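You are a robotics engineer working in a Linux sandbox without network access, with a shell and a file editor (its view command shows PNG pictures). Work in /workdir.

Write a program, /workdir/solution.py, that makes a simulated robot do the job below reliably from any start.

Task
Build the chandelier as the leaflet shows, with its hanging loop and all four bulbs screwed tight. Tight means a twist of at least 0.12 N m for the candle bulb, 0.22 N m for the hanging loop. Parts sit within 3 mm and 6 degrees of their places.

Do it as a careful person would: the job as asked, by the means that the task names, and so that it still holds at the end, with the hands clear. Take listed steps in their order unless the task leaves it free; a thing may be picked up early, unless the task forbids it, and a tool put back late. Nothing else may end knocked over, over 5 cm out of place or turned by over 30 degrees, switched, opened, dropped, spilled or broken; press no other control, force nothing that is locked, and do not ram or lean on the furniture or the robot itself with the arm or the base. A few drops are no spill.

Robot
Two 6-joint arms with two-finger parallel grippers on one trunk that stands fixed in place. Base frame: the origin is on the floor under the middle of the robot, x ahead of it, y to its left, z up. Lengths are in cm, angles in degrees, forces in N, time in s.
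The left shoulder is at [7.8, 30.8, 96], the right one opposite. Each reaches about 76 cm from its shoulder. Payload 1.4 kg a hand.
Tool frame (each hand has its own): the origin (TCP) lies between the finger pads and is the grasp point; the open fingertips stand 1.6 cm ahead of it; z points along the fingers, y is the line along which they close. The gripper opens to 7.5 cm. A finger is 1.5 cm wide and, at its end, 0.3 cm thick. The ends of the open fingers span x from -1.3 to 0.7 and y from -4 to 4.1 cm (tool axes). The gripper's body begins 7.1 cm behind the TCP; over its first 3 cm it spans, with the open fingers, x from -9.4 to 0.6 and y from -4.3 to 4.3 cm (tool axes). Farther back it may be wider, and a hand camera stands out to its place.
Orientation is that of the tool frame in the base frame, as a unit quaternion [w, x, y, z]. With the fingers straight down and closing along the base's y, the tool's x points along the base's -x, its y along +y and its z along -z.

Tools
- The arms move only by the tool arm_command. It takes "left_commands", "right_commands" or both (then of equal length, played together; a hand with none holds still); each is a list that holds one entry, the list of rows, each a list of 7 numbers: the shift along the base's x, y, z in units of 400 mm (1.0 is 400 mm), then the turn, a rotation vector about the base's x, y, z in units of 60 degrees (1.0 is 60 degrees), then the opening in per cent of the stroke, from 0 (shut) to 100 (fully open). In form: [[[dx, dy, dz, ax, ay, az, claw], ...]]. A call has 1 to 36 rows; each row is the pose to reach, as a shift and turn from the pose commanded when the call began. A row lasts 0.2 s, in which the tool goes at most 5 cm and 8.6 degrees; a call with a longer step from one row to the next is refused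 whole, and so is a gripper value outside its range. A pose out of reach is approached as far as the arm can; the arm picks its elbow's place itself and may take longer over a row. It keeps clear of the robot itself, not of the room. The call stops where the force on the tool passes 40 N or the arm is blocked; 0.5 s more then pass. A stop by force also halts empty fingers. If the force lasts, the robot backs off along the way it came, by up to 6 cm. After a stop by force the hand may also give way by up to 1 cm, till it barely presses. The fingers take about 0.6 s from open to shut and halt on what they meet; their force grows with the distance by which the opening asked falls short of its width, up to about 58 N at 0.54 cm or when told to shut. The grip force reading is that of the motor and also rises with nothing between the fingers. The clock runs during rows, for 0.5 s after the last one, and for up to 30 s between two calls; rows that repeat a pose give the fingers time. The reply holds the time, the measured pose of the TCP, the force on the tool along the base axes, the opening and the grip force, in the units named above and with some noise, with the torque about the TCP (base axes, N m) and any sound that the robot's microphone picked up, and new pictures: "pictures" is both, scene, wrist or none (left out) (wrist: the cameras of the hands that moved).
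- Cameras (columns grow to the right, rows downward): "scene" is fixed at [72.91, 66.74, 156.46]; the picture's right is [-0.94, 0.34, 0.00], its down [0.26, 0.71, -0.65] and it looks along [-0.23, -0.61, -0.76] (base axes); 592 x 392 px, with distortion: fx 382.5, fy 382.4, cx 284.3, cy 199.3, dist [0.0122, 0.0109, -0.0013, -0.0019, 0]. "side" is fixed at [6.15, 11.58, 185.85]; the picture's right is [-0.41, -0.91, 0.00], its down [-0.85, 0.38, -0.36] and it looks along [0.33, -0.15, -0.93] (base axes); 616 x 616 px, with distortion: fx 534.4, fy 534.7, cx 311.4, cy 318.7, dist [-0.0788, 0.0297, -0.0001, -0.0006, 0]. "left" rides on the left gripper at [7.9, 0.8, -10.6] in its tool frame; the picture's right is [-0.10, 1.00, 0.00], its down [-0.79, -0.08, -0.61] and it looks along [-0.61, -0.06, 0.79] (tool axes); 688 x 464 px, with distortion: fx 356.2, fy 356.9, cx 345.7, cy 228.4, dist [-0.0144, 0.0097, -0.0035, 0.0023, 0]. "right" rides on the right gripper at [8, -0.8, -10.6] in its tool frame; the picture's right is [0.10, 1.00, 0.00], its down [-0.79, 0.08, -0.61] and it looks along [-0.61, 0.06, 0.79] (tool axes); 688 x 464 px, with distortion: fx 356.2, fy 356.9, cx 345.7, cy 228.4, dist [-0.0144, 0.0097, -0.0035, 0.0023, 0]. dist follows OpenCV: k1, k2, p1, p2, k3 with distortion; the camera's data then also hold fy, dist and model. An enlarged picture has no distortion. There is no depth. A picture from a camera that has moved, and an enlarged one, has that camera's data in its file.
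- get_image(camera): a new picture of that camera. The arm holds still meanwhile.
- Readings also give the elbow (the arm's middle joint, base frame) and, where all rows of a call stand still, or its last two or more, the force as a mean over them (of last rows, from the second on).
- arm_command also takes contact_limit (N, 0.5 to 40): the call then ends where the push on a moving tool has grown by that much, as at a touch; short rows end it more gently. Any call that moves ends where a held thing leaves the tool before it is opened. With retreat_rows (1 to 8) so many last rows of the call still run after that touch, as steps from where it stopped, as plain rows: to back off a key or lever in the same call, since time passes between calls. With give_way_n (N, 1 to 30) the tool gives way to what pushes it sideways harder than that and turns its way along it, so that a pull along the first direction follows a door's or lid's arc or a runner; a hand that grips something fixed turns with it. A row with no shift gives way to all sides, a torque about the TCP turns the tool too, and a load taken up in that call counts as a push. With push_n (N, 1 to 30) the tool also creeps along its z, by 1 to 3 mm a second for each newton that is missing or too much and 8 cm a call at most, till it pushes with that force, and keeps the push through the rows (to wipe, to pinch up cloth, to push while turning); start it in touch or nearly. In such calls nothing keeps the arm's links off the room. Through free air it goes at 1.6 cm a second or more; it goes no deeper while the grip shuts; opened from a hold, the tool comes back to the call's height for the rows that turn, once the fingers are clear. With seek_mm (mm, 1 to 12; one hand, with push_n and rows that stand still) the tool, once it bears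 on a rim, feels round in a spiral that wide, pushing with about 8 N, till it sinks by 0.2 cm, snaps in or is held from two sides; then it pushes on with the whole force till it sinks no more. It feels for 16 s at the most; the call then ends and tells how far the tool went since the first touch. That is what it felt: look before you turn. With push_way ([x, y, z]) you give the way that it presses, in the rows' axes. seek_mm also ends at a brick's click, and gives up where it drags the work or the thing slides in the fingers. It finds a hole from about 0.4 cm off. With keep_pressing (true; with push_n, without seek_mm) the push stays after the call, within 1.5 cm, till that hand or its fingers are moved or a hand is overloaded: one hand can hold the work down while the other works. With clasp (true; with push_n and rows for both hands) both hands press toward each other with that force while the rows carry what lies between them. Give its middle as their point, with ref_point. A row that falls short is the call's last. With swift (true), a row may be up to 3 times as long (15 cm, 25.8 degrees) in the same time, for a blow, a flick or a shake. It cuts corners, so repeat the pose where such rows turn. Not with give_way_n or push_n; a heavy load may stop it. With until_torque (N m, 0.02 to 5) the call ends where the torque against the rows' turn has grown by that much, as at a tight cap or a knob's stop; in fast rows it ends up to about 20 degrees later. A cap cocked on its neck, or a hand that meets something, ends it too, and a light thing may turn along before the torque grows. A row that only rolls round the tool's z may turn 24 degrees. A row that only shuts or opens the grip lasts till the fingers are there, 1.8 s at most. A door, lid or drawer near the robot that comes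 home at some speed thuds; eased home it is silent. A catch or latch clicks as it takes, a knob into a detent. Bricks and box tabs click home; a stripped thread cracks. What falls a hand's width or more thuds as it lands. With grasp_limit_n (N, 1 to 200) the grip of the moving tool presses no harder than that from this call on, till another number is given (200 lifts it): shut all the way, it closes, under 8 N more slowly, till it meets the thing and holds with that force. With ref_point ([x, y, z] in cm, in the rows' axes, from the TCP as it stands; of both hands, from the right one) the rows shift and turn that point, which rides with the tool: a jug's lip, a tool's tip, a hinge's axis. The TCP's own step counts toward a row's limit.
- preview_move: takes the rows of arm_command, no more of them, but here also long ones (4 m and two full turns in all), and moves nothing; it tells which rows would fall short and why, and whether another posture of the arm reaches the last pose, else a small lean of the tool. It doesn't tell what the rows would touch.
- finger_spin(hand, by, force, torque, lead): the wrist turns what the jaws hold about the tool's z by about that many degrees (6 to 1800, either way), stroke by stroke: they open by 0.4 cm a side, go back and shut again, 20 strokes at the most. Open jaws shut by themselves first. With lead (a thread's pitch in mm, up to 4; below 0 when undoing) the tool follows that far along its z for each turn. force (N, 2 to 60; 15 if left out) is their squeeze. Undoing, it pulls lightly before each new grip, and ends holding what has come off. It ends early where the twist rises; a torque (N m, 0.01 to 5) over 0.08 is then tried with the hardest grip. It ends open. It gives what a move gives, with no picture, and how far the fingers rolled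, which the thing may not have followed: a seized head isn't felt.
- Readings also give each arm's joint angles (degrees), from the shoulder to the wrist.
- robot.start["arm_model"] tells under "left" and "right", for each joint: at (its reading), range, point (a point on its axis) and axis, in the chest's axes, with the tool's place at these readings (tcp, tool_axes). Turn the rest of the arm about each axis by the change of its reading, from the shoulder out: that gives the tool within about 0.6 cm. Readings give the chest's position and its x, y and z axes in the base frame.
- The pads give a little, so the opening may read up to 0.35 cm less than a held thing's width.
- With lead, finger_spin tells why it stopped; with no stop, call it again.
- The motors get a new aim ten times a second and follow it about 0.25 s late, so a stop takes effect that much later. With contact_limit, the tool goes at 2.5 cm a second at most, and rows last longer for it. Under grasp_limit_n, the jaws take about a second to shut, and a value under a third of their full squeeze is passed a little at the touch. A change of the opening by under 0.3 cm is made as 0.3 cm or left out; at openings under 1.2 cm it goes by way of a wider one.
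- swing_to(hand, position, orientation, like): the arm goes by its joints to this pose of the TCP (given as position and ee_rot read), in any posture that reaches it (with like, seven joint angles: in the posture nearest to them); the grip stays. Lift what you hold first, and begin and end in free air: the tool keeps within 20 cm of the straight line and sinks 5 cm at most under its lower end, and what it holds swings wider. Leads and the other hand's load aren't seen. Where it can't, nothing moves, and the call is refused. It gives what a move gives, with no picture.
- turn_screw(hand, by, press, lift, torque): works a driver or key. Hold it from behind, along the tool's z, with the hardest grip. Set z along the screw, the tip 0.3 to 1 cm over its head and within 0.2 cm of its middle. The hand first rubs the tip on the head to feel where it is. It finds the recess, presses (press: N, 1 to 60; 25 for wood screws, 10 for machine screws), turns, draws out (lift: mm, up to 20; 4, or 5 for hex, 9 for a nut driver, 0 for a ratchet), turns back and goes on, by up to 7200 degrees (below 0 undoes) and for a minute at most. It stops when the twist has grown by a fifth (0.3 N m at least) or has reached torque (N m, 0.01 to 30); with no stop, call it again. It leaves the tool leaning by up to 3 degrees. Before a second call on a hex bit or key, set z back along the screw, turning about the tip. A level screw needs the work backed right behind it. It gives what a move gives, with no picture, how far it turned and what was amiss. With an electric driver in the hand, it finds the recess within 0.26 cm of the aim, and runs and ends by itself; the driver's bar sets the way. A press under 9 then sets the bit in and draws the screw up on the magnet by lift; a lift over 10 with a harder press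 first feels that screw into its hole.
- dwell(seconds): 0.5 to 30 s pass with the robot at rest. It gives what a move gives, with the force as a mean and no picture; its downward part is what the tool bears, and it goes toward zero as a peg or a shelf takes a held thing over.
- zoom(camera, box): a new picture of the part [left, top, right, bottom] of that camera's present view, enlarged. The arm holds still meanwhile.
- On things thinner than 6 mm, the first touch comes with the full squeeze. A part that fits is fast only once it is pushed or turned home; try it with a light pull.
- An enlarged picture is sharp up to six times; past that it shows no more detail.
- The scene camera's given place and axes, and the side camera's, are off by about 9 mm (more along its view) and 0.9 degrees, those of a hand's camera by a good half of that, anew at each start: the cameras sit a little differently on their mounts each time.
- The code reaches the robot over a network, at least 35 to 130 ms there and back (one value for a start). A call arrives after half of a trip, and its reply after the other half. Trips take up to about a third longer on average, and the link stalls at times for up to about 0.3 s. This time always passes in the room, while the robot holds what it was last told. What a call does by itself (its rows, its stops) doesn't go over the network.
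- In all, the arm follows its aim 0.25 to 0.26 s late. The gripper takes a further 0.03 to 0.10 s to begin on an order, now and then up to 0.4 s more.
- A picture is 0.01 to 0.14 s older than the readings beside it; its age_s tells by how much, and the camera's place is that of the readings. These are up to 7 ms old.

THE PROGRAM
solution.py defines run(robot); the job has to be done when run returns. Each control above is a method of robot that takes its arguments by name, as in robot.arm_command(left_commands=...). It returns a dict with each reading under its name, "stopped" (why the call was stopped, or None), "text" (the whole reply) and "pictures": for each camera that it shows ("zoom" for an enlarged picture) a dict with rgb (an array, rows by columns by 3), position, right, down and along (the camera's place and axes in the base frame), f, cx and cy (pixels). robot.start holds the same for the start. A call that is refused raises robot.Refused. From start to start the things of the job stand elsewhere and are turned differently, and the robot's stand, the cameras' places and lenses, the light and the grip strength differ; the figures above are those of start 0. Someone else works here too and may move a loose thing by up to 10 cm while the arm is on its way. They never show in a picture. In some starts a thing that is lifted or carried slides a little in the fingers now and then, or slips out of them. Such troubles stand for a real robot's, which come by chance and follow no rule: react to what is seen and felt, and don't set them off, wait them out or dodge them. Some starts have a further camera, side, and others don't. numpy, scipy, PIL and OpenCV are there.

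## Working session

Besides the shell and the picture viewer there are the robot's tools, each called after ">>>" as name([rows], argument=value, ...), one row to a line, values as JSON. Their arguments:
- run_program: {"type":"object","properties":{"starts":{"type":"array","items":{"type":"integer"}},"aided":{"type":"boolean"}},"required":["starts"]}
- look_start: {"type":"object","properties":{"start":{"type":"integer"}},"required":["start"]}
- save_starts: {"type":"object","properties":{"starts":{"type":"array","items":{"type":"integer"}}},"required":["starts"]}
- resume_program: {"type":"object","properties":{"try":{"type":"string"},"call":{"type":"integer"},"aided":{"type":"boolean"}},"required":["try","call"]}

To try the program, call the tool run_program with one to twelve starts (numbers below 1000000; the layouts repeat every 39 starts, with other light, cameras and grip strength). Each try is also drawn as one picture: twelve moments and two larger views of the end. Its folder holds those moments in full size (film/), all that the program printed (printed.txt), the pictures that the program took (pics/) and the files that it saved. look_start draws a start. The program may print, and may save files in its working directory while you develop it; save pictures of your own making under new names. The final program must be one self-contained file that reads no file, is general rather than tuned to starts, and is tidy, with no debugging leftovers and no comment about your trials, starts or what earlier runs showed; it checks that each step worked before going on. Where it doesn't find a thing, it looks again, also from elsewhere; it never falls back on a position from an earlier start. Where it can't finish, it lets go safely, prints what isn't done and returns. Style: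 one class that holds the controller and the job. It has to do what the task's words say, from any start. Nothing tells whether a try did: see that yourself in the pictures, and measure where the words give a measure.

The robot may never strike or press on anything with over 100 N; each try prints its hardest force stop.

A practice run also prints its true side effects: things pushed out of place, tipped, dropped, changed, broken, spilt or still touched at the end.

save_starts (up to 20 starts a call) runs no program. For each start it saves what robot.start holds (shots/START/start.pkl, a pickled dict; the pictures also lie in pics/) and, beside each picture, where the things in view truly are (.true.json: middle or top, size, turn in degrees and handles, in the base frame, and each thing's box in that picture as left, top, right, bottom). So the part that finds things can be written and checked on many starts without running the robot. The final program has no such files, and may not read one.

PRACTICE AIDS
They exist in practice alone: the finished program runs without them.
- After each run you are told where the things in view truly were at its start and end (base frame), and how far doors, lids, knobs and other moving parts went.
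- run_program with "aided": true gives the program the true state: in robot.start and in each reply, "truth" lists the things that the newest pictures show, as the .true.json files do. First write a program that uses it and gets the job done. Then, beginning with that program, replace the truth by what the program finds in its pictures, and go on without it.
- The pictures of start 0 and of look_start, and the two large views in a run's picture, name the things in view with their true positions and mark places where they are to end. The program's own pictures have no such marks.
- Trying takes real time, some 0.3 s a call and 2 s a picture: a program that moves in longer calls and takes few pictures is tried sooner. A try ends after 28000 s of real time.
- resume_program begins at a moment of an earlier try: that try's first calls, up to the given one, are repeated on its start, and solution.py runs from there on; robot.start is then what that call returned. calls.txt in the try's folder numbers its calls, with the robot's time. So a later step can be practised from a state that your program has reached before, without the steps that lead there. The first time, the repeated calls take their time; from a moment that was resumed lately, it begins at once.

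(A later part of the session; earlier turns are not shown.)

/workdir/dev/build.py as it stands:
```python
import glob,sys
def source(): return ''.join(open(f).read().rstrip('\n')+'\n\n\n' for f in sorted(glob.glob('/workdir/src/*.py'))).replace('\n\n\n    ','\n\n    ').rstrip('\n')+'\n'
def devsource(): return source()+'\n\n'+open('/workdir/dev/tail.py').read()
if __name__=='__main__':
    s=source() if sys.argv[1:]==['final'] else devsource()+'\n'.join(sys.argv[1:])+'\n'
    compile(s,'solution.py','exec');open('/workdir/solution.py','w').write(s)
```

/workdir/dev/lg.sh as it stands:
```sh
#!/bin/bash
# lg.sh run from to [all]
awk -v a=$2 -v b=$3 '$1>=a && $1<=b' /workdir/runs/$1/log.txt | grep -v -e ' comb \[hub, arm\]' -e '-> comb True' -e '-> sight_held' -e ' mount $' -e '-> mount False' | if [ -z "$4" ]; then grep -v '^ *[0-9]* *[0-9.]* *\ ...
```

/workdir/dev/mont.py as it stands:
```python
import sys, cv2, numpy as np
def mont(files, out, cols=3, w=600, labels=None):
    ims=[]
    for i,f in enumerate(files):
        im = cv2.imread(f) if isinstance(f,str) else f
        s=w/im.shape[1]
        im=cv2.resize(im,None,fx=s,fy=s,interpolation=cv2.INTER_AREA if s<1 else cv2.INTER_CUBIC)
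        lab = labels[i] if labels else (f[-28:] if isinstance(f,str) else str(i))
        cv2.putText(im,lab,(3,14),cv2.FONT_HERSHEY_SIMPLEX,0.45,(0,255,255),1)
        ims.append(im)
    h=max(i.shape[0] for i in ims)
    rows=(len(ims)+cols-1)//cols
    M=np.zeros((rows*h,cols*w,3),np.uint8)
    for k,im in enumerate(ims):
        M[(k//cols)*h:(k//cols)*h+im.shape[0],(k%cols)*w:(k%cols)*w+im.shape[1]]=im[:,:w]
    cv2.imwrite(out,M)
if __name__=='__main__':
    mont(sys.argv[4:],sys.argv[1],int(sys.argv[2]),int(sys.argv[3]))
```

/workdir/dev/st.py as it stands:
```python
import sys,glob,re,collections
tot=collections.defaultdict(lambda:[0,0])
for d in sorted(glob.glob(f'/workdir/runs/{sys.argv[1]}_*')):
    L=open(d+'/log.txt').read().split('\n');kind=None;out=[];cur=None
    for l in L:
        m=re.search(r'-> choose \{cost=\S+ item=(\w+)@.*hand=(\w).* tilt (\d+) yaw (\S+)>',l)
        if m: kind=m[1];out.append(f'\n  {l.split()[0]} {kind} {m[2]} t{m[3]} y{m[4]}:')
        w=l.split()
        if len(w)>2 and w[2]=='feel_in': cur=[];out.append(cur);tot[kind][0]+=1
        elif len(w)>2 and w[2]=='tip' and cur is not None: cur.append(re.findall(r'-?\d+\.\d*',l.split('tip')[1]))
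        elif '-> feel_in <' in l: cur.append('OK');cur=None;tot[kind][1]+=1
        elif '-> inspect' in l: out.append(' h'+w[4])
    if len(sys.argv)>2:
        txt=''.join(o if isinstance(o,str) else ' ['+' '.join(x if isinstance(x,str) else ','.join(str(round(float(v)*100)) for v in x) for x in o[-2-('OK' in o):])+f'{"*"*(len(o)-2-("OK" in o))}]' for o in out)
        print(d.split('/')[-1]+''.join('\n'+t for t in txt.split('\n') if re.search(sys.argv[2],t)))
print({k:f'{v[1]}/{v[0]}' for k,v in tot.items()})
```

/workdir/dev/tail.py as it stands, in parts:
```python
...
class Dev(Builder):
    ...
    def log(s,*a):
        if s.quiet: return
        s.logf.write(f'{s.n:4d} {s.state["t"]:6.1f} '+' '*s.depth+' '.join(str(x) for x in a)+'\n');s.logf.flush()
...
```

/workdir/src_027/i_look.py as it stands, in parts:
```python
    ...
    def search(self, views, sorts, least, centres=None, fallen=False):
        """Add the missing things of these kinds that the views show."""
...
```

View /workdir/runs/027_start15/film.png

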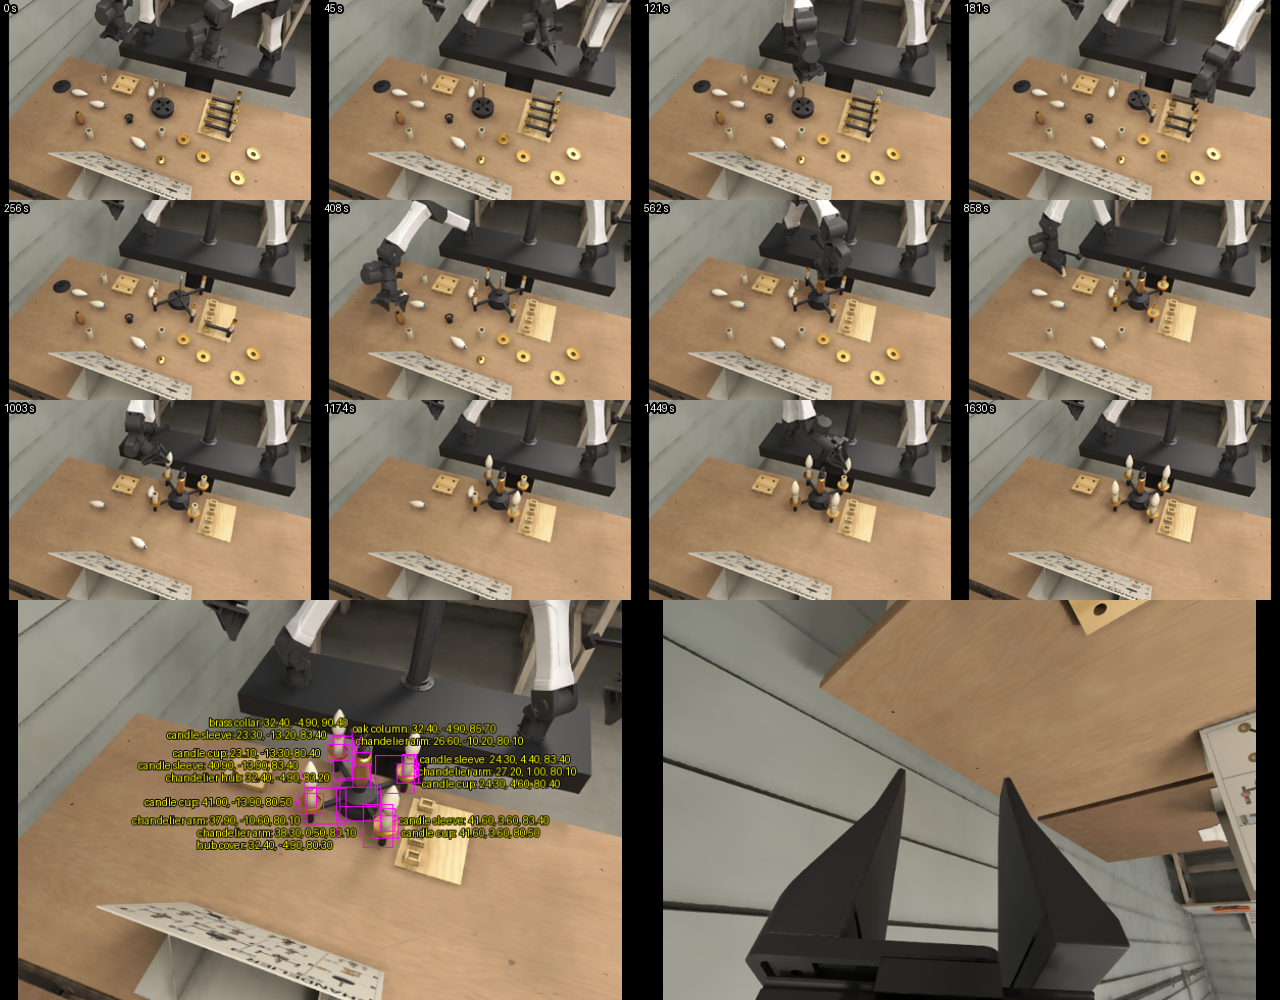

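```bash
cd /workdir/dev; python st.py 027 bulb | head -24; for s in 15 17 18 4 12; do echo == $s; grep -a -e '-> twist' -e ' screw ' -e '-> choose_strokes' ../runs/027_start$s/log.txt | awk '{ if ($3=="screw") printf "\n%s %s ", $1, substr($4,1,4); else if ($4=="choose_strokes") printf "%s %s %s %s: ", $6,$7,$9,$10; else printf "%d ", $5*100 }' | cut -c1-330; echo; done
```

```text
027_start10
027_start12
  597 bulb l t45 y0: [8,-20,61 -2,-43,29**] [16,36,0 -7,-2,-16] [16,17,-1 -11,-7,-39*] [3,8,-20 0,5,-39] [-1,10,-11 -12,-1,-40]
  663 bulb l t45 y0: [8,12,3 -2,4,-38] [-23,-37,23 8,16,-39] [1,27,-18 -10,-25,-21*] [-5,-10,-45 -17,46,-122*] [-11,39,-46 -22,13,-94 OK**]
  740 bulb r t45 y0: [7,-6,33 4,-7,-29*] [-7,34,44 5,31,38*] [-9,-56,-73 -6,-61,-107**] [-37,14,-74 11,-84,-138**] [-19,-17,-63 -41,-57,-105**]
  817 bulb r t45 y0: [14,-16,22 17,-2,-41] [16,1,15 6,23,-50 OK] h0.98 h-0.09
  906 bulb r t52 y-15: [15,-11,13 -22,33,-38] [10,-10,25 5,20,-35] [7,-8,16 -17,27,-31] [-28,18,18 11,-25,-36] [7,-22,-14 -17,9,-40]
  966 bulb r t52 y-15: [9,-7,28 15,44,-34] [11,-5,23 -16,41,-29] [17,-9,18 5,16,-39] [-18,16,-19 -4,1,-37] [-1,-15,24 5,15,-37]
  1026 bulb r t52 y-15: [21,-7,-8 6,10,-24] [-11,8,-27 -6,9,-42] [-8,32,20 -12,14,-49 OK**] h0.90 h0.17
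  1112 bulb l t60 y15: [12,27,-26 -2,11,-50 OK] h0.78 h0.07
  1191 bulb r t60 y165: [-35,-6,-50 -47,21,-67**] [-23,22,-5 -15,10,-60 OK] h0.85 h-0.06
027_start14
027_start15
  543 bulb r t45 y0: [23,-8,25 -19,35,-25] [-12,11,-14 -17,1,-49 OK] h0.75 h0.01
  619 bulb r t45 y0: [15,-10,8 -12,8,-53 OK] h0.71 h0.03
  686 bulb r t68 y-15: [9,-14,1 1,5,-49 OK] h0.74 h0.10
  756 bulb r t75 y180: [-22,17,-12 -1,6,-68 OK] h0.74 h0.06 h0.04 h0.07
027_start17
  562 bulb r t45 y0: [-1,-22,13 10,-12,-47 OK] h0.67 h-0.07
  640 bulb r t60 y0: [9,-9,15 3,-6,-41] [9,-26,-30 -1,1,-53 OK] h1.00 h0.10
  713 bulb r t82 y180: [-19,5,-27 -33,24,-56 OK] h0.99 h0.02
  778 bulb l t75 y150:
  780 bulb r t45 y0:
  783 bulb l t75 y150: [7,26,-23 -6,14,-64 OK] h0.85 h0.05
== 15

271 loop hand=right tilt=0.00 low=285.00 high=520.00: -4 2 -5 -6 -6 -3 -4 -3 -3 -5 1 -6 -5 -1 -3 -2 -7 -2 1 -6 -4 1 -2 0 -1 -4 -2 -8 -4 -6 -8 -7 -5 -1 -2 -5 -3 -6 -6 -6 0 -1 -3 1 -3 -3 1 4 13 15 16 25 39 0 
571 bulb hand=right tilt=0.00 low=280.00 high=525.00: -1 -12 -3 -5 -1 -7 -5 0 -4 -4 -7 -3 -10 -3 -2 -5 -3 37 24 19 22 27 0 
638 bulb hand=left tilt=0.00 low=205.00 high=445.00: -6 3 -7 -6 -5 -4 -7 -3 -2 1 -3 -5 -5 -6 -5 -5 -4 23 26 20 28 0 
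706 bulb hand=right tilt=0.00 low=265.00 high=455.00: -3 -8 -5 -1 -3 0 -2 -2 -3 -4 -3 -6 -1 -3 -3 -7 15 12 23 33 0 
777 bulb hand=left tilt=8.00 low=185.00 high=420.00: -6 -2 2 0 -3 -5 -2 -8 -4 -1 -2 -7 -2 -4 2 -1 -4 5 0 0 
823 bulb hand=left tilt=8.00 low=190.00 high=420.00: 6 0 
834 bulb hand=left tilt=8.00 low=190.00 high=420.00: 31 28 26 19 23 0 

== 17

292 loop hand=left tilt=8.00 low=205.00 high=435.00: 2 -3 -3 -1 -2 -5 -2 1 -1 0 -2 -7 -3 -3 1 1 2 -4 -4 -4 1 0 -7 -2 -3 4 -10 -4 -2 -3 -3 -6 1 -4 -3 0 -8 -8 1 -4 -4 -6 -3 -6 -3 -2 3 11 9 18 26 33 33 39 0 
585 bulb hand=right tilt=16.00 low=330.00 high=495.00: 0 -3 -1 -2 -2 -2 0 0 -3 -3 -2 -1 -3 -2 -2 2 0 -2 4 41 34 0 
668 bulb hand=right tilt=0.00 low=285.00 high=525.00: -5 -3 -6 -6 -7 -3 -4 -2 -4 -4 -3 -5 -2 -1 -5 -4 -3 35 42 0 
732 bulb hand=left tilt=0.00 low=200.00 high=440.00: -4 -6 -4 1 -3 -5 0 -4 -7 0 -3 -7 -5 -6 -1 -6 -4 42 38 0 
803 bulb hand=left tilt=8.00 low=220.00 high=450.00: 1 -1 -3 -3 -5 -1 -2 -8 -4 -2 -3 -2 -2 -6 -3 -3 -9 -1 37 34 0 

== 18

284 loop hand=left tilt=0.00 low=195.00 high=435.00: -2 -3 0 -5 -2 -3 -5 -3 0 -2 -3 0 -6 -6 -5 -5 -6 -2 -2 -3 -3 1 1 -5 0 -9 0 -6 -1 -3 1 2 -1 -8 -7 -2 -2 -3 -5 -3 -7 -5 0 -3 0 -3 1 0 1 7 8 19 18 19 27 20 27 14 9 3 36 48 0 
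604 bulb hand=left tilt=0.00 low=215.00 high=455.00: -3 -4 -7 -7 -1 -4 -2 -5 -2 -2 -3 -4 -1 -3 -5 -3 -1 36 27 37 0 
708 bulb hand=right tilt=0.00 low=295.00 high=540.00: 1 0 -4 -3 1 -3 1 -5 -1 0 -4 1 -5 -1 -2 -4 -1 26 33 0 
792 bulb hand=right tilt=0.00 low=280.00 high=460.00: 1 0 -4 -3 -5 -4 -2 -4 -5 -1 -2 0 1 -3 -1 -1 -5 14 10 0 
846 bulb hand=right tilt=0.00 low=280.00 high=515.00: 5 0 
857 bulb hand=right tilt=0.00 low=280.00 high=460.00: 36 27 31 0 
895 bulb hand=left tilt=8.00 low=200.00 high=435.00: -2 -1 -3 -11 -1 3 -5 -5 -3 -3 1 0 -1 -2 1 -2 -2 7 41 32 34 0 

== 4

349 loop hand=right tilt=0.00 low=290.00 high=530.00: -6 -4 0 -3 -4 -2 -3 -1 -1 2 -9 -7 -2 -1 0 -3 -4 0 0 -1 -3 -4 -2 -2 -7 -7 -5 -4 -6 -2 -1 -2 -7 -3 -3 -1 -4 -3 -5 -6 -5 -3 3 0 5 8 9 17 16 21 39 0 
678 bulb hand=right tilt=0.00 low=285.00 high=530.00: -4 0 -1 -3 -1 -2 -3 -7 -5 -3 -13 -6 -1 -4 -4 -2 -4 19 18 23 30 0 
777 bulb hand=left tilt=0.00 low=190.00 high=430.00: -4 -2 -7 -2 -9 3 -2 -2 -7 -2 -12 -4 -6 2 -2 -3 -4 13 19 31 0 
855 bulb hand=right tilt=0.00 low=270.00 high=510.00: -3 -3 -6 -2 -1 -10 -5 -3 -4 -2 -1 -3 -4 -2 -4 -1 -1 25 24 19 25 0 
1027 bulb hand=left tilt=0.00 low=260.00 high=445.00: -3 -3 -11 -4 -6 1 2 -7 -1 -6 0 -7 -1 -12 -12 -3 -5 23 30 17 19 30 0 

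== 12

310 loop hand=left tilt=0.00 low=200.00 high=440.00: -3 -2 0 -4 1 0 -3 -1 0 -12 -1 0 0 -4 0 -3 2 -2 -1 -2 -4 0 -1 0 -2 0 -5 1 0 -9 -5 -5 1 -4 0 -3 -1 -4 1 -3 -1 1 3 -1 0 -4 7 9 11 12 19 21 31 28 27 26 23 15 8 13 28 36 46 0 
845 bulb hand=right tilt=16.00 low=325.00 high=475.00: -6 -1 -4 -5 0 -1 -1 -7 -3 0 -4 0 -4 -9 -3 -3 -3 -12 0 -6 -3 36 42 0 
1067 bulb hand=right tilt=0.00 low=285.00 high=525.00: -6 -6 -4 -3 0 -5 -2 -4 -4 -2 -4 -4 -5 -2 -5 -4 -6 35 49 0 
1132 bulb hand=left tilt=0.00 low=200.00 high=445.00: -4 -3 -4 0 -3 -4 3 -2 -5 -5 -1 -4 -6 -4 -2 0 -2 47 45 0 
1224 bulb hand=left tilt=8.00 low=220.00 high=450.00: -5 4 -2 1 2 0 -2 -2 -4 1 -3 -1 -2 -4 -7 -6 1 0 37 38 0 
```

```bash
cd /workdir/dev; W=210 ./lg.sh 027_start39 792 855 all | head -120; ls ../runs/027_start39 | grep v08
```

```text
 792 1559.7 -> sight_loose True bulb@[44.17 -43.48 75.64] .66 
 792 1559.7 mount
 792 1559.7 -> choose {cost=5.39 item=bulb@[44.17 -43.48 75.64] seat=seat:bulb0 hand=right grasp=<[-.64 -. 5.04] tilt 45 yaw 0> opening=5.74 drop=0.86 yaw=60.00} 
 792 1559.7 take
 793 1567.2 . r 31 [44.11 -44.03 81.02] miss [.09 -.05 .27 -.04 .26 .05] [2. -1. 1.] op 5.71
 794 1567.2 -> sight_loose True bulb@[44.04 -43.53 75.71] .83 
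 795 1569.2 . r 5 [43.73 -43.96 77.78] miss [-.15 .09 -.03 -.13 .26 .16] [-. 1. 1.] op 5.71
 796 1570.8 . r 5 [43.65 -43.79 76.11] miss [-.25 .23 -.19 .38 .5 -.04] [-3. 2. 2.] op 5.71
 797 1571.9 . r 3 [44.11 -44.12 76.49] miss [.21 -.11 .17 -.13 -.19 .08] [2. -2. -2.] op 5.71
 798 1574.1 -> grip 3.18 
 799 1575.9 . r 6 [44.25 -44.26 81.07] miss [.14 .01 . -.2 -.14 .01] [3. -2. -3.] op 3.18 tip [-.78 -29.91 -5.65]
 799 1575.9 insert
 800 1582.3 . r 27 [46.68 7.92 92.97] miss [-.06 -.08 -.21 -.44 .02 .19] [3. 1. 2.] op 3.18 tip [.11 17.82 1.76]
 800 1582.3 feel_in
 802 1582.3 fit sight_held .60 share 1.48 [.05 .04 -.03 -.01 -1.14 -.02]
 802 1582.3 fit sight_base .24 share .88 [.28 -.25 .02 -.09 -.02 .17]
 802 1582.3 -> aim_at <[47.03 8.2 84.8] tilt 0 yaw 44> 
 803 1584.2 . r 4 [46.93 7.45 92.14] miss [-.02 -.15 -.06 .01 .33 -.19] [1. 1. -1.] op 3.18 tip [-.07 -.12 .93]
 805 1584.2 fit sight_held .61 share 1.49 [-. -.02 .01 .13 .04 .23]
 805 1584.2 -> aim_at <[46.78 8.41 84.79] tilt 0 yaw 44> 
 806 1586.2 . r 4 [46.78 7.74 91.88] miss [.06 -.02 .18 -.05 .31 -.01] [11. 4. 1.] op 3.18 tip [.17 -.18 .68]
 807 1588.1 . r 7 [46.73 7.73 91.37] miss [.02 -.05 .37 -.28 .02 -.02] F[-. -. -1.2] [4. 1. 1.] op 3.18 tip [.18 -.26 .17]
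 807 1588.1 tip [.18 -.26 .17]
 808 1591.9 . r 16 [46.91 7.48 90.7] miss [-.05 -.02 .26 .52 -.15 .75] F[-. . -1.2] [-1. -2. 3.] op 3.18 tip [.13 -.19 -.44]
 808 1591.9 tip [.13 -.19 -.44]
 809 1593.3 . r 4 [47.14 7.5 92.9] miss [.23 .02 -.07 -.14 -1.01 .03] [-1. . -2.] op 3.18 tip [.26 .03 1.76]
 809 1593.3 feel_in
 811 1593.3 fit sight_held .62 share 1.66 [.06 .02 .09 -.11 1.72 -.19]
 811 1593.3 fit sight_base .23 share .63 [.07 -.22 . .03 -.07 -.02]
 811 1593.3 -> aim_at <[46.84 8.19 84.8] tilt 0 yaw 44> 
 812 1595.4 . r 4 [47.35 7.06 91.92] miss [.07 . -.15 -.14 .19 -.13] [-8. -1. -.] op 3.18 tip [-.11 .17 .85]
 814 1595.4 fit sight_held .67 share 1.59 [.08 -.01 .04 .1 1.14 .18]
 814 1595.4 fit sight_base .59 share .59 [.02 .02 -.07 .09 -.12 -.33]
 814 1595.4 -> aim_at <[46.81 8.37 84.74] tilt 0 yaw 44> 
 815 1597.5 . r 4 [47.22 7.19 91.57] miss [-. -.09 .08 .05 .36 -.01] [2. . -1.] op 3.18 tip [-.4 .31 .57]
 816 1599.3 . r 6 [47.13 7.33 91.16] miss [-.06 .02 .37 .96 .43 .03] F[-. -. -1.2] [-11. -3. 3.] op 3.18 tip [-.28 .28 .19]
 816 1599.3 tip [-.28 .28 .19]
 817 1603.1 . r 16 [46.94 7.53 90.82] miss [.08 -.13 .39 .25 .7 -.66] F[. -. -1.2] [2. . .] op 3.18 tip [-.04 -.04 -.3]
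 817 1603.1 tip [-.04 -.04 -.3]
 818 1604.5 . r 4 [47.02 7.48 93.03] miss [.02 . .05 -.29 -.71 -.08] [. -1. -2.] op 3.18 tip [-.03 .01 1.9]
 818 1604.5 feel_in
 820 1604.5 fit sight_held .57 share 1.59 [.07 .07 .08 -.58 1.43 -.92]
 820 1604.5 fit sight_base .40 share .34 [.06 .03 .04 -.01 -.01 .17]
 820 1604.5 -> aim_at <[46.85 8.42 84.82] tilt 0 yaw 44> 
 821 1606.5 . r 4 [47.18 7.37 92.01] miss [-.1 .03 -.1 -.2 .25 .19] [-7. -2. .] op 3.18 tip [-.18 .07 .89]
 823 1606.5 fit sight_held .75 share 1.59 [-.01 .02 .01 -.13 -.09 -.21]
 823 1606.5 fit sight_base .60 share .59 [-. .05 -.07 .19 -.02 -.69]
 823 1606.5 -> aim_at <[46.92 8.35 84.74] tilt 0 yaw 43> 
 824 1608.7 . r 4 [47.23 7.25 91.35] miss [-.13 -.01 -.19 -.14 .72 .05] [-6. -1. 1.] op 3.18 tip [-.36 .16 .3]
 825 1610.2 . r 5 [47.31 7.22 91.32] miss [-.05 -.04 .47 .29 -.48 -.01] F[-. -. -1.2] [2. 1. 1.] op 3.18 tip [-.19 .17 .27]
 825 1610.2 tip [-.19 .17 .27]
 826 1614.0 . r 16 [47.06 7.55 90.83] miss [.06 -.11 .35 .29 .65 -.45] F[. -. -1.2] [3. 1. .] op 3.18 tip [-.19 .13 -.34]
 826 1614.0 tip [-.19 .13 -.34]
 827 1615.4 . r 4 [47.2 7.48 92.18] miss [.2 -.15 -.79 -.9 .07 -.41] [5. 2. -1.] op 3.18 tip [.1 -.18 1.]
 827 1615.4 feel_in
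 829 1615.4 fit sight_held .85 share 1.76 [.11 .01 .07 -.13 1.91 -.2]
 829 1615.4 fit sight_base .42 share .30 [-. .1 .03 -. . -.5]
 829 1615.4 -> aim_at <[46.98 8.38 84.81] tilt 0 yaw 43> 
 830 1617.4 . r 4 [46.86 7.79 92.76] miss [-.03 -.08 .45 .78 -.04 .1] [8. 3. 1.] op 3.18 tip [-.06 .01 1.45]
 832 1617.4 fit sight_held .80 share 1.62 [.48 -.01 .37 . 6.97 .]
 832 1617.4 -> aim_at <[46.98 8.38 84.79] tilt 0 yaw 43> 
 833 1619.6 . r 5 [46.91 7.98 92.05] miss [.01 .08 .16 .23 -.11 .34] [-8. -6. -.] op 3.18 tip [.19 -.09 .66]
 834 1621.6 . r 7 [46.78 7.78 91.61] miss [-.11 -.13 .42 -.25 -.18 -.06] F[-. -. -1.2] [6. 3. 3.] op 3.18 tip [.07 -.33 .22]
 834 1621.6 tip [.07 -.33 .22]
 835 1623.0 . r 4 [46.75 7.93 91.7] miss [-.13 . -.19 .19 .37 .03] [-12. -6. -3.] op 3.18 tip [. -.16 .31]
 836 1624.6 . r 5 [46.9 7.82 91.9] miss [-.02 -.07 .71 -.47 -.5 .14] F[-. -. -1.2] [7. 4. 2.] op 3.18 tip [.19 -.29 .51]
 836 1624.6 tip [.19 -.29 .51]
 837 1628.4 . r 16 [47.12 7.95 91.05] miss [-.07 .38 .41 1.43 .18 .25] F[-. . -1.2] [7. 3. 3.] op 3.18 tip [.09 .29 -.27]
 837 1628.4 tip [.09 .29 -.27]
 838 1629.6 . r 3 [47.08 7.97 91.4] miss [-.01 -. -.85 -.45 1.1 .11] [6. 3. -.] op 3.18 tip [-.18 .4 .08]
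 838 1629.6 feel_in
 840 1629.6 fit sight_held .84 share 1.76 [.64 .02 .28 -.16 8.17 -.15]
 840 1629.6 -> aim_at <[46.98 8.38 84.79] tilt 0 yaw 43> 
 841 1631.4 . r 4 [46.98 7.24 92.94] miss [-.22 .02 .67 .4 .02 .09] [-8. -4. -4.] op 3.18 tip [-.22 .3 1.69]
 843 1631.4 fit sight_held .72 share 1.75 [-.03 -.02 -.01 .21 -.46 .18]
 843 1631.4 -> aim_at <[46.98 8.38 84.79] tilt 0 yaw 43> 
 844 1633.7 . r 6 [47.23 7.31 92.39] miss [.15 -.05 .62 .26 -.92 .11] [-4. -2. -2.] op 3.18 tip [.23 .22 1.13]
 845 1636.1 . r 9 [47.16 7.11 91.33] miss [.01 -.17 .27 .37 .41 -.11] F[-. -. -1.2] [. . 4.] op 3.18 tip [-.02 .11 .08]
 845 1636.1 tip [-.02 .11 .08]
 846 1640.1 . r 16 [44.62 5.71 85.19] miss [-2.09 -1.67 -5.23 -6.08 7.81 -.09] F[-. -. -1.2] [1. -. -1.] op 3.18 tip [-3.4 -2.35 -6.18]
 846 1640.1 tip [-3.4 -2.35 -6.18]
 846 1640.1 -> insert SETBACK the candle bulb does not go onto its seat cpu 5.3
 846 1640.1 -> mount SETBACK the candle bulb does not go onto its seat cpu 6.1
 846 1640.1 PRINT Setback: the candle bulb does not go onto its seat.
 847 1640.8 -> grip 3.18 
 847 1640.8 set_down
 848 1648.5 . r 29 [44.2 -44.14 81.33] miss [.32 -.12 1. -.69 -.84 .44] [2. -1. .] op 3.18 tip [-1.56 -48.06 -7.08]
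 849 1648.5 fit sight_held .53 share .81 [-.5 -.01 -.35 -.02 -6.64 -.02]
 849 1648.5 -> set_down SETBACK the right arm cannot reach its aim cpu 1.4
 849 1648.5 PRINT Setback: the right arm cannot reach its aim.
 850 1649.5 -> grip 3.18 
 850 1649.5 set_down
 851 1650.5 . r 2 [43.78 -43.89 80.21] miss [-.11 .13 -.1 .18 .37 .03] [3. -2. -.] op 3.18 tip [-1.92 -47.56 -7.55]
 852 1650.5 fit sight_held .50 share .81 [.03 -. -.05 -.01 -.07 -.01]
 852 1650.5 -> set_down SETBACK the right arm cannot reach its aim 
 852 1650.5 PRINT Setback: the right arm cannot reach its aim.
 853 1651.4 -> grip 3.18 
 853 1651.4 set_down
 854 1652.2 . r 1 [43.89 -43.93 80.27] miss [-. .09 -.04 .08 -.08 .27] [2. -2. -3.] op 3.18 tip [-1.83 -47.66 -7.47]
 855 1652.2 fit sight_held .50 share .81 [.01 -. -.01 . -.05 .]
 855 1652.2 -> set_down SETBACK the right arm cannot reach its aim 
 855 1652.2 PRINT Setback: the right arm cannot reach its aim.
 855 1652.2 Traceback (most recent call last):
 855 1652.2 PRINT calls 855 cpu 144 MB 363 seated 19
v0802_aim_at.jpg
v0805_aim_at.jpg
v0811_aim_at.jpg
v0814_aim_at.jpg
v0820_aim_at.jpg
v0823_aim_at.jpg
v0829_aim_at.jpg
v0832_aim_at.jpg
v0840_aim_at.jpg
v0843_aim_at.jpg
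```

```bash
cd /workdir; R=runs/027_start39; python dev/mont.py /tmp/m.png 1 1376 $R/v0805_aim_at.jpg $R/v0823_aim_at.jpg $R/v0843_aim_at.jpg
```

```text
(no output)
```

View /tmp/m.png

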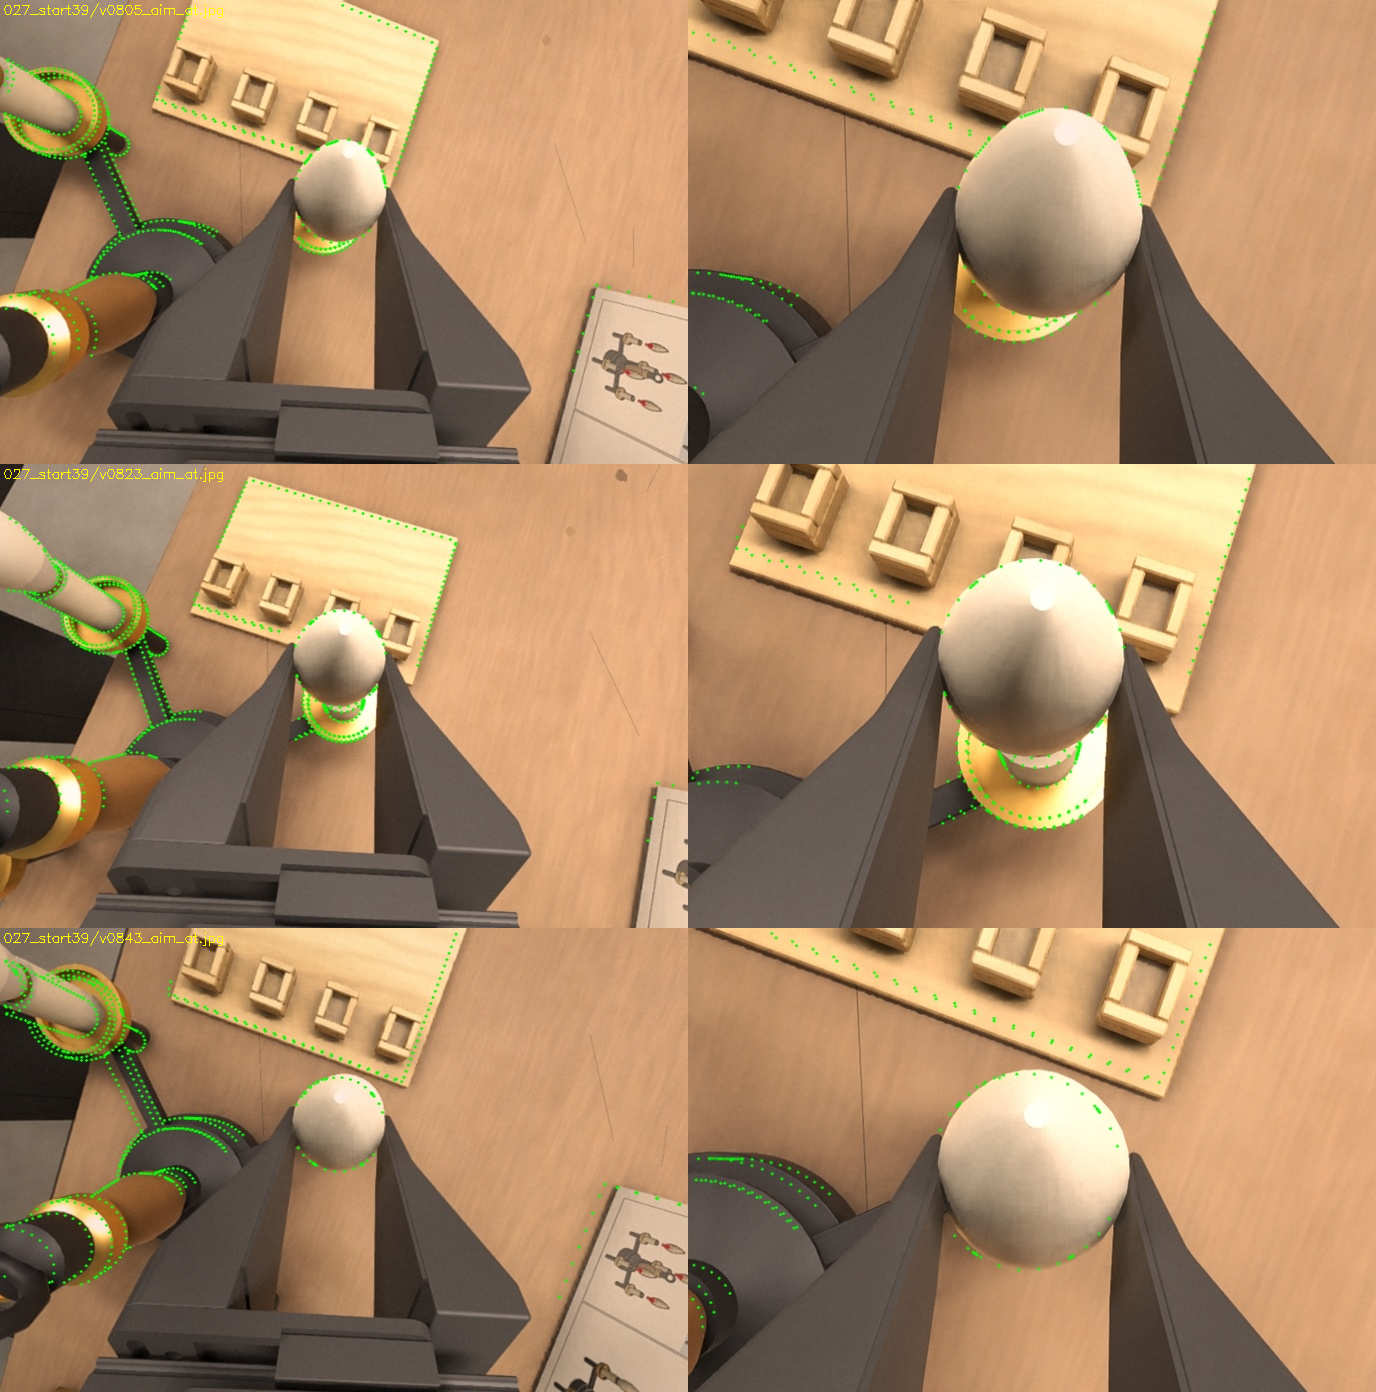

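```bash
cd /workdir/dev; cat rp.py; cat > bs.py <<'EOF'
import sys,glob,re,pickle,numpy as np
from scipy.spatial.transform import Rotation as R
def rot(r,h): w,x,y,z=r[h+'_ee_rot'];return R.from_quat([x,y,z,w]).as_matrix()
def load(d):
    out={};f=open(d+'/replies.pkl','rb')
    while True:
        try: n,c,r=pickle.load(f);r.pop('pictures',None);out[n]=r
        except EOFError: return out
rows=[]
for d in sorted(glob.glob(f'/workdir/runs/{sys.argv[1]}_*')):
    rep=load(d);kind=None;cur=None
    for l in open(d+'/log.txt'):
        m=re.search(r'-> choose \{cost=\S+ item=(\w+)@.*hand=(\w+).* tilt (\d+) yaw (\S+)>',l)
        if m: kind,hand,g=m[1],m[2],f't{m[3]}y{m[4]}';k=0
        w=l.split()
        if kind!=sys.argv[2] or len(w)<3: continue
        if w[2]=='feel_in': cur=dict(run=d.split('start')[1],n=int(w[0]),g=g,k=k,tips=[],hand=hand,ok=0,base=[],held=[]);rows.append(cur);k+=1
        elif cur is None: continue
        elif w[2]=='tip': cur['tips'].append((int(w[0]),np.array(re.findall(r'-?\d+\.\d*',l.split('tip')[1]),float)))
        elif w[2]=='fit' and w[3]=='sight_base': cur['base'].append(w[4])
        elif 'sight_held True' in l: cur['held'].append(np.array(re.findall(r'-?\d+\.\d*',l.split('True')[1])[:6],float))
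        elif '-> feel_in <' in l: cur['ok']=1
        if w[2]=='.' and w[4]=='16' and 'a' not in cur and cur['tips']:
            n=int(w[0]);A,B=rot(rep[n-1],hand),rot(rep[n],hand);v=R.from_matrix(A@B.T).as_rotvec();way=np.cross(v,[0,0,1]);way/=np.linalg.norm(way)
            cur['a']=np.array([way,np.cross([0,0,1],way),[0,0,1]]);cur['y']=abs(way@B[:,1]);cur['sw']=n
for i,c in enumerate(rows):
    if 'a' not in c: continue
    t=[v for n,v in c['tips'] if n<c['sw']][-1];e=[v for n,v in c['tips'] if n==c['sw']]
    if not e: continue
    f=lambda v:' '.join(f'{x*100:4.0f}' for x in c['a']@v)
    nx=rows[i+1] if i+1<len(rows) and rows[i+1]['k'] else None
    print(f"{c['run']:>2} {c['n']:4} {c['hand'][0]} {c['g']:8} #{c['k']} y{c['y']:.1f} |{f(t)} |{f(e[0])} | {'OK' if c['ok'] else '  '} {' '.join(c['base'])} {'turn %.0f'%nx['held'][0][4] if nx and nx['held'] else ''}")
EOF
python bs.py 027 bulb
```

```text
"replay helpers: from rp import *; b=at('024_start2',97); b.look(...) etc."
import sys,glob,pickle,os,json
from build import devsource
exec(devsource())
class Replay:
    class Refused(Exception): pass
    def __init__(s,run,n):
        s.start=pickle.load(open('/workdir/shots/0/start.pkl','rb'));s.rep={};s.n=n
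        p=f'/workdir/runs/{run}/replies.pkl'
        if os.path.exists(p):
            with open(p,'rb') as f:
                try:
                    while True: k,c,r=pickle.load(f);s.rep[k]=(c,r)
                except EOFError: pass
    def get(s,k):
        c,r=s.rep[k];return c,{**r,'pictures':{a:{**p,'rgb':cv2.imdecode(p['rgb'],1)} for a,p in r['pictures'].items()}}
    def __getattr__(s,name):
        def f(**k):
            s.n+=1
            if s.n not in s.rep: raise EOFError('end of record')
            c,r=s.get(s.n)
            if c!=name: raise EOFError(f'diverged at {s.n}: {name} for {c}')
            return r
        return f
def at(run,n,log=True):
    fs=sorted(f for f in glob.glob(f'/workdir/runs/{run}/state_[0-9]*.pkl') if int(os.path.basename(f)[6:10])<=n and 'screw' not in f) if n!='end' else [f'/workdir/runs/{run}/state_end.pkl']
    st=Un(open(fs[-1],'rb')).load();r=Replay(run,st.get('n',0));b=Dev(r);b.state.update(st.pop('state'));vars(b).update(st);b.depth=0
    b.logf=sys.stdout if log else open('/dev/null','w');CUR[0]=b;os.makedirs('/tmp/rp',exist_ok=True);os.chdir('/tmp/rp');return b
def picture(path):
    j=json.load(open(path[:-4]+'.json'));j['rgb']=cv2.imread(path)[:,:,::-1].copy();return j
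12  604 l t45y0    #0 y0.4 |  11   18   61 |  36   24   29 |    0.80 turn 6
12  617 l t45y0    #1 y0.3 | -39   -4    0 |   5   -5  -16 |    0.83 turn 3
12  626 l t45y0    #2 y0.4 | -23    3   -1 |  12   -5  -39 |    0.86 0.75 turn 2
12  637 l t45y0    #3 y0.3 |  -8   -2  -20 |  -4   -3  -39 |    0.75 0.76 turn 2
12  646 l t45y0    #4 y0.3 | -10   -1  -11 |   0  -12  -40 |    0.80 0.81 
12  670 l t45y0    #0 y0.3 | -14    0    3 |  -2   -4  -38 |    0.74 0.75 turn 2
12  679 l t45y0    #1 y0.4 | -43   -4   23 |  18    3  -39 |    0.81 0.73 turn 8
12  688 l t45y0    #2 y0.3 | -24  -13  -18 |  27    4  -21 |    0.56 0.49 turn 8
12  699 l t45y0    #3 y0.4 |  -9    7  -45 |  48    9 -122 |    0.50 turn 1
12  710 l t45y0    #4 y0.3 | -27  -31  -46 |   1  -26  -94 | OK 0.63 0.55 0.56 0.68 0.42 0.68 0.76 0.70 0.09 0.61 0.69 
12  748 r t45y0    #0 y0.3 |  -9   -3   33 |  -8    0  -29 |    0.28 0.52 turn 2
12  759 r t45y0    #1 y0.4 | -30   18   44 | -20   25   38 |    0.46 0.31 turn 7
12  770 r t45y0    #2 y0.3 | -42   38  -73 | -48   38 -107 |    0.67 0.81 turn -0
12  783 r t45y0    #3 y0.3 | -32  -23  -74 |  76  -37 -138 |    0.80 turn -3
12  796 r t45y0    #4 y0.4 |  -1   25  -63 | -17   68 -105 |    0.74 0.82 
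12  824 r t45y0    #0 y0.3 | -21   -4   22 | -10  -14  -41 |    0.43 0.63 turn 0
12  833 r t45y0    #1 y0.3 |  -8  -14   15 |  16  -18  -50 | OK 0.45 0.52 0.61 0.61 
12  913 r t52y-15  #0 y0.3 | -19   -1   13 |  38  -11  -38 |    0.56 0.42 turn -5
12  922 r t52y-15  #1 y0.3 | -14    1   25 |   9  -18  -35 |    0.33 0.35 turn 1
12  931 r t52y-15  #2 y0.3 | -11    1   16 |  31   -9  -31 |    0.67 0.58 turn -5
12  940 r t52y-15  #3 y0.3 | -33   -4   18 |  24  -12  -36 |    0.60 0.56 turn 3
12  949 r t52y-15  #4 y0.1 | -23    2  -14 |  15   12  -40 |    0.67 0.53 
12  973 r t52y-15  #0 y0.2 | -11   -2   28 |  22  -41  -34 |    0.36 0.41 turn 0
12  982 r t52y-15  #1 y0.3 | -12   -4   23 |  39  -20  -29 |    0.56 0.37 turn -4
12  991 r t52y-15  #2 y0.3 | -19   -5   18 |   7  -15  -39 |    0.56 0.45 turn -1
12 1000 r t52y-15  #3 y0.3 | -24   -1  -19 |  -4   -2  -37 |    0.55 0.53 turn 2
12 1009 r t52y-15  #4 y0.3 | -14    4   24 |  14   -8  -37 |    0.59 0.48 
12 1033 r t52y-15  #0 y0.3 | -20  -10   -8 |   3  -11  -24 |    0.57 0.57 turn 0
12 1042 r t52y-15  #1 y0.4 | -14   -1  -27 | -10    3  -42 |    0.54 0.51 turn 1
12 1051 r t52y-15  #2 y0.4 | -33   -4   20 | -15  -10  -49 | OK 0.45 0.43 0.55 0.55 0.53 
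12 1120 l t60y15   #0 y0.5 | -29   -5  -26 |  -8   -8  -50 | OK 0.72 0.67 0.66 0.59 0.57 
12 1199 r t60y165  #0 y0.7 | -24  -26  -50 | -50  -11  -67 |    0.21 0.40 turn -4
12 1212 r t60y165  #1 y0.8 | -32   -0   -5 | -18   -3  -60 | OK 0.63 0.62 0.58 0.62 
15  550 r t45y0    #0 y0.4 | -21  -12   25 |  39   -9  -25 |    0.44 turn -5
15  559 r t45y0    #1 y0.4 | -16   -2  -14 | -12  -12  -49 | OK 0.24 0.57 0.55 0.55 0.51 
15  626 r t45y0    #0 y0.3 | -18   -2    8 |  14    2  -53 | OK 0.44 0.56 0.60 
15  694 r t68y-15  #0 y0.4 | -16   -3    1 |   4   -3  -49 | OK 0.57 0.54 0.53 0.68 0.69 
15  763 r t75y180  #0 y1.0 | -27    4  -12 |  -4    5  -68 | OK 0.46 0.49 0.55 0.63 0.54 0.69 0.65 0.66 0.66 
17  571 r t45y0    #0 y0.2 | -19   11   13 | -15   -3  -47 | OK 0.42 0.58 0.47 0.57 0.59 0.55 
17  647 r t60y0    #0 y0.5 | -13   -0   15 |  -6    2  -41 |    0.72 0.69 turn 0
17  656 r t60y0    #1 y0.3 | -26    8  -30 |   1    0  -53 | OK 0.64 0.59 0.66 0.70 0.68 
17  720 r t82y180  #0 y1.0 | -19   -4  -27 | -40    7  -56 | OK 0.52 0.56 0.59 
17  791 l t75y150  #0 y0.8 | -27   -4  -23 | -10  -11  -64 | OK 0.25 0.25 0.58 0.64 
18  578 r t52y0    #0 y0.3 |  -8    4  -16 | -19  -19  -36 |    0.60 0.61 turn 2
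18  587 r t52y0    #1 y0.3 | -23   13   12 |   5   -4  -51 | OK 0.58 0.52 0.03 0.47 0.54 0.57 0.64 
18  658 r t45y0    #0 y0.5 | -40   -0   31 |  -2    5  -31 |    0.54 0.66 turn 0
18  667 r t45y0    #1 y0.4 |  -5   -3  -11 |  44   -9  -25 |    0.58 0.55 turn -7
18  676 r t45y0    #2 y0.5 | -44   -4   15 |  22   -2  -45 |    0.43 0.58 turn 1
18  685 r t45y0    #3 y0.5 |  -7   -7    2 |  43   -8  -34 |    0.43 0.49 turn -7
18  694 r t45y0    #4 y0.5 | -28    1    0 |  13   -2  -58 | OK 0.52 0.58 0.58 0.57 0.60 
18  780 r t75y180  #0 y0.7 | -18    1  -18 | -16   -8  -80 | OK 0.39 0.17 0.71 0.46 0.51 0.66 0.56 0.71 0.67 
18  879 l t52y15   #0 y0.5 | -31    8  -12 |   4   -3  -75 | OK 0.53 0.55 0.76 0.63 0.51 0.39 
39  578 r t45y0    #0 y0.5 | -38   -5   11 |  -4    2  -49 | OK 0.49 0.69 0.59 0.63 0.69 
39  644 l t45y0    #0 y0.5 | -12    1  -27 |  -8   -9  -48 | OK 0.70 0.70 0.72 0.59 0.56 
39  710 r t45y0    #0 y0.2 | -20   -1  -25 | -24  -10  -47 | OK 0.48 0.61 0.51 0.62 0.61 0.63 
39  800 r t45y0    #0 y0.4 | -32    2   17 | -23    1  -44 |    0.24 turn 2
39  809 r t45y0    #1 y0.4 | -39   -5   19 |   1   -6  -30 |    0.23 0.59 turn 1
39  818 r t45y0    #2 y0.4 | -25   -6   27 | -22   -8  -34 |    0.40 0.60 turn 2
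39  827 r t45y0    #3 y0.4 | -35    3   51 |  17  -25  -27 |    0.42 turn 8
39  838 r t45y0    #4 y0.6 |  -9   -7    8 | 373 -178 -618 |     
 4  630 r t52y0    #0 y0.4 | -11    8  -12 |  19   -3  -36 |    0.68 0.61 turn 1
 4  639 r t52y0    #1 y0.5 | -42    4   25 |  -4   -3  -37 |    0.51 0.56 turn 1
 4  648 r t52y0    #2 y0.3 | -11    7  -25 |   9   -5  -30 |    0.59 0.43 turn 1
 4  657 r t52y0    #3 y0.6 | -30    3   26 | -13    4  -33 |    0.59 0.63 turn 2
 4  666 r t52y0    #4 y0.5 | -20   -6  -28 |  -4   -9  -47 | OK 0.64 0.66 0.54 0.63 0.64 
 4  732 r t60y180  #0 y1.0 | -23  -16   23 |  35  -36   -1 |    0.22 0.28 turn 0
 4  741 r t60y180  #1 y1.0 |  -7  -30   22 |  33  -43   -2 |    0.44 0.42 turn 0
 4  754 r t60y180  #2 y1.0 | -16   15   16 |  61   47   -7 |    0.40 0.47 turn 0
 4  765 r t60y180  #3 y1.0 | -20   -9  -15 | -22  -19  -64 | OK 0.40 0.45 0.59 0.63 
 4  832 r t52y0    #0 y0.2 | -35    7  -21 |  -6   -5  -41 |    0.55 0.54 turn 1
 4  841 r t52y0    #1 y0.3 | -25   -7  -29 | -24   -7  -48 | OK 0.55 0.55 0.49 0.56 0.70 0.71 0.53 
 4  924 r t45y0    #0 y0.4 |  -7   -4   26 |   2   26  -37 |     turn 2
 4  935 r t45y0    #1 y0.3 | -18    9   24 |   3    6  -36 |    0.45 turn 1
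 4  944 r t45y0    #2 y0.3 | -23    0   18 |  51   -8  -31 |    0.49 turn 2
 4  953 r t45y0    #3 y0.2 | -19    6   22 |  51  -19    0 |     turn 1
 4  962 r t45y0    #4 y0.2 | -14    5   22 |  63  -13   -4 |    0.34 
 4  986 r t45y0    #0 y0.3 | -13   -4   -7 |   4    1  -36 |     turn 1
 4  995 r t45y0    #1 y0.3 | -27    1  -19 |   2   -4  -44 |     turn 0
 4 1004 r t45y0    #2 y0.8 | -18   -4   16 |  31  -31  -38 |     turn -8
 4 1013 r t45y0    #3 y0.9 | -17  -14   25 |  27  -29  -64 | OK 0.31 0.46 0.63 0.64 
42  564 r t45y0    #0 y0.4 | -33   -4   27 |  -7   -1  -33 |    0.44 0.52 turn 2
42  573 r t45y0    #1 y0.3 | -13   -9   15 |   6  -18  -37 |    0.48 turn 7
42  582 r t45y0    #2 y0.3 | -34   10   -8 |  12   -9  -12 |    0.77 turn 9
42  595 r t45y0    #3 y0.3 | -47   32  -51 |   3   21  -92 | OK 0.74 0.71 0.54 0.60 0.65 -0.06 0.67 0.45 0.64 0.59 0.58 0.56 0.58 0.61 0.64 0.49 0.66 0.54 0.52 
42  693 r t60y180  #0 y0.5 | -37    3   10 |  81   16  -15 |    0.29 0.22 turn -1
42  702 r t60y180  #1 y0.5 | -26   15   -5 |  28   32  -69 | OK 0.30 0.26 0.60 0.60 0.52 
42  777 r t45y0    #0 y0.4 | -46  -12    4 |  -2   -2  -51 | OK 0.44 0.51 0.49 0.69 0.68 
42  861 r t45y15   #0 y0.3 | -29   11   10 |  20    9  -43 |     turn 1
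42  870 r t45y15   #1 y0.4 |  -7    8   16 |  22   16  -39 |     turn 4
42  879 r t45y15   #2 y0.3 |  -9   -4   12 |  15  -10  -44 |    0.77 turn -3
42  888 r t45y15   #3 y0.4 | -38   10   23 | -29   20   19 |    0.42 turn 6
42  897 r t45y15   #4 y0.3 | -37    3   25 |  10    7  -36 |    0.49 
42  921 r t45y15   #0 y0.3 | -16   -4   15 |  48  -16  -34 |    0.48 0.53 turn -6
42  930 r t45y15   #1 y0.3 | -44   -1   31 |  15   -8  -33 |    0.30 0.69 turn 2
42  939 r t45y15   #2 y0.3 | -13    0  -18 |  40  -10  -30 |    0.62 0.55 turn -8
42  948 r t45y15   #3 y0.9 | -29    7   19 |  -5   -3  -43 |    0.62 0.55 turn 1
42  957 r t45y15   #4 y0.6 | -42  -10   31 | -33  -14   27 |    0.71 0.71 
42  981 r t45y15   #0 y0.3 | -25    5   12 |  17    6  -44 |     turn 6
42  990 r t45y15   #1 y0.3 | -23   15   25 |  22   13  -34 |    0.41 turn 7
42 1003 r t45y15   #2 y0.5 | -35    8   25 | -35   34   11 |    0.30 turn -1
42 1012 r t45y15   #3 y0.5 | -31    3   27 | -28   42  -10 |     turn 0
42 1021 r t45y15   #4 y0.2 | -28    5   11 |  25  -17  -49 | OK 0.75 0.66 0.45 0.52 0.52 
44  560 l t45y0    #0 y0.4 | -39   -5    9 |  26  -11  -48 | OK 0.76 0.76 0.67 0.59 0.62 
44  626 r t45y0    #0 y0.4 | -11    8  -22 | -13    9  -42 |    0.49 0.64 turn 2
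44  635 r t45y0    #1 y0.5 | -19    3  -21 | -19    8  -38 |    0.52 0.60 turn 3
44  644 r t45y0    #2 y0.6 | -40   10   20 | -31   42    8 |    0.49 0.59 turn 6
44  653 r t45y0    #3 y0.2 | -15  -13    5 |  -9   -3  -13 |    0.67 turn -6
44  662 r t45y0    #4 y0.2 | -29  -11  -25 |  19    1  -40 |    0.58 0.51 
44  686 r t52y0    #0 y0.5 | -31   -4    9 |   5   -7  -52 | OK 0.62 0.67 0.57 0.60 0.43 0.54 0.49 0.53 0.64 
44  783 r t75y165  #0 y0.5 | -20   22  -44 |  18   32  -67 | OK 0.34 0.48 0.68 0.72 0.60 
44  868 r t60y180  #0 y0.7 | -22   -2   19 | 110   54 -134 |    0.36 0.37 turn 0
44  877 r t60y180  #1 y0.6 | -25   14   31 |  93   43 -126 |    0.38 0.41 turn -2
44  944 r t60y180  #0 y0.4 | -30   11    6 |  73   11  -54 |    0.25 0.23 turn 7
48  600 l t23y90   #0 y1.0 | -27    6   -5 |  -1   -8  -63 | OK 0.77 0.72 0.59 0.54 0.58 
48  666 l t45y0    #0 y0.5 | -38    3   -1 |  55  -11  -58 |    0.70 0.78 turn 4
48  675 l t45y0    #1 y0.5 | -15   -6   16 |  78  -10   -7 |    0.37 0.44 turn -2
48  684 l t45y0    #2 y0.3 | -37   -4  -31 | -19   -3  -53 | OK 0.66 0.45 0.50 0.48 0.43 
48  749 r t45y0    #0 y0.4 | -24    4   16 | 100   15  -22 |    0.39 0.50 turn 5
48  758 r t45y0    #1 y0.4 | -15   10    6 |  54   13  -53 |    0.49 0.44 turn 5
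48  767 r t45y0    #2 y0.4 | -27    0   13 |  61   14  -16 |    0.54 0.76 turn 8
48  776 r t45y0    #3 y0.3 |  -9    7    3 |  58   -1    1 |    0.38 0.82 turn -0
48  789 r t45y0    #4 y0.5 | -15    9    9 | -20   14    0 |     
48  821 r t45y0    #0 y0.3 | -14   -6  -21 |  48  -10  -51 |    0.50 0.50 turn -4
```

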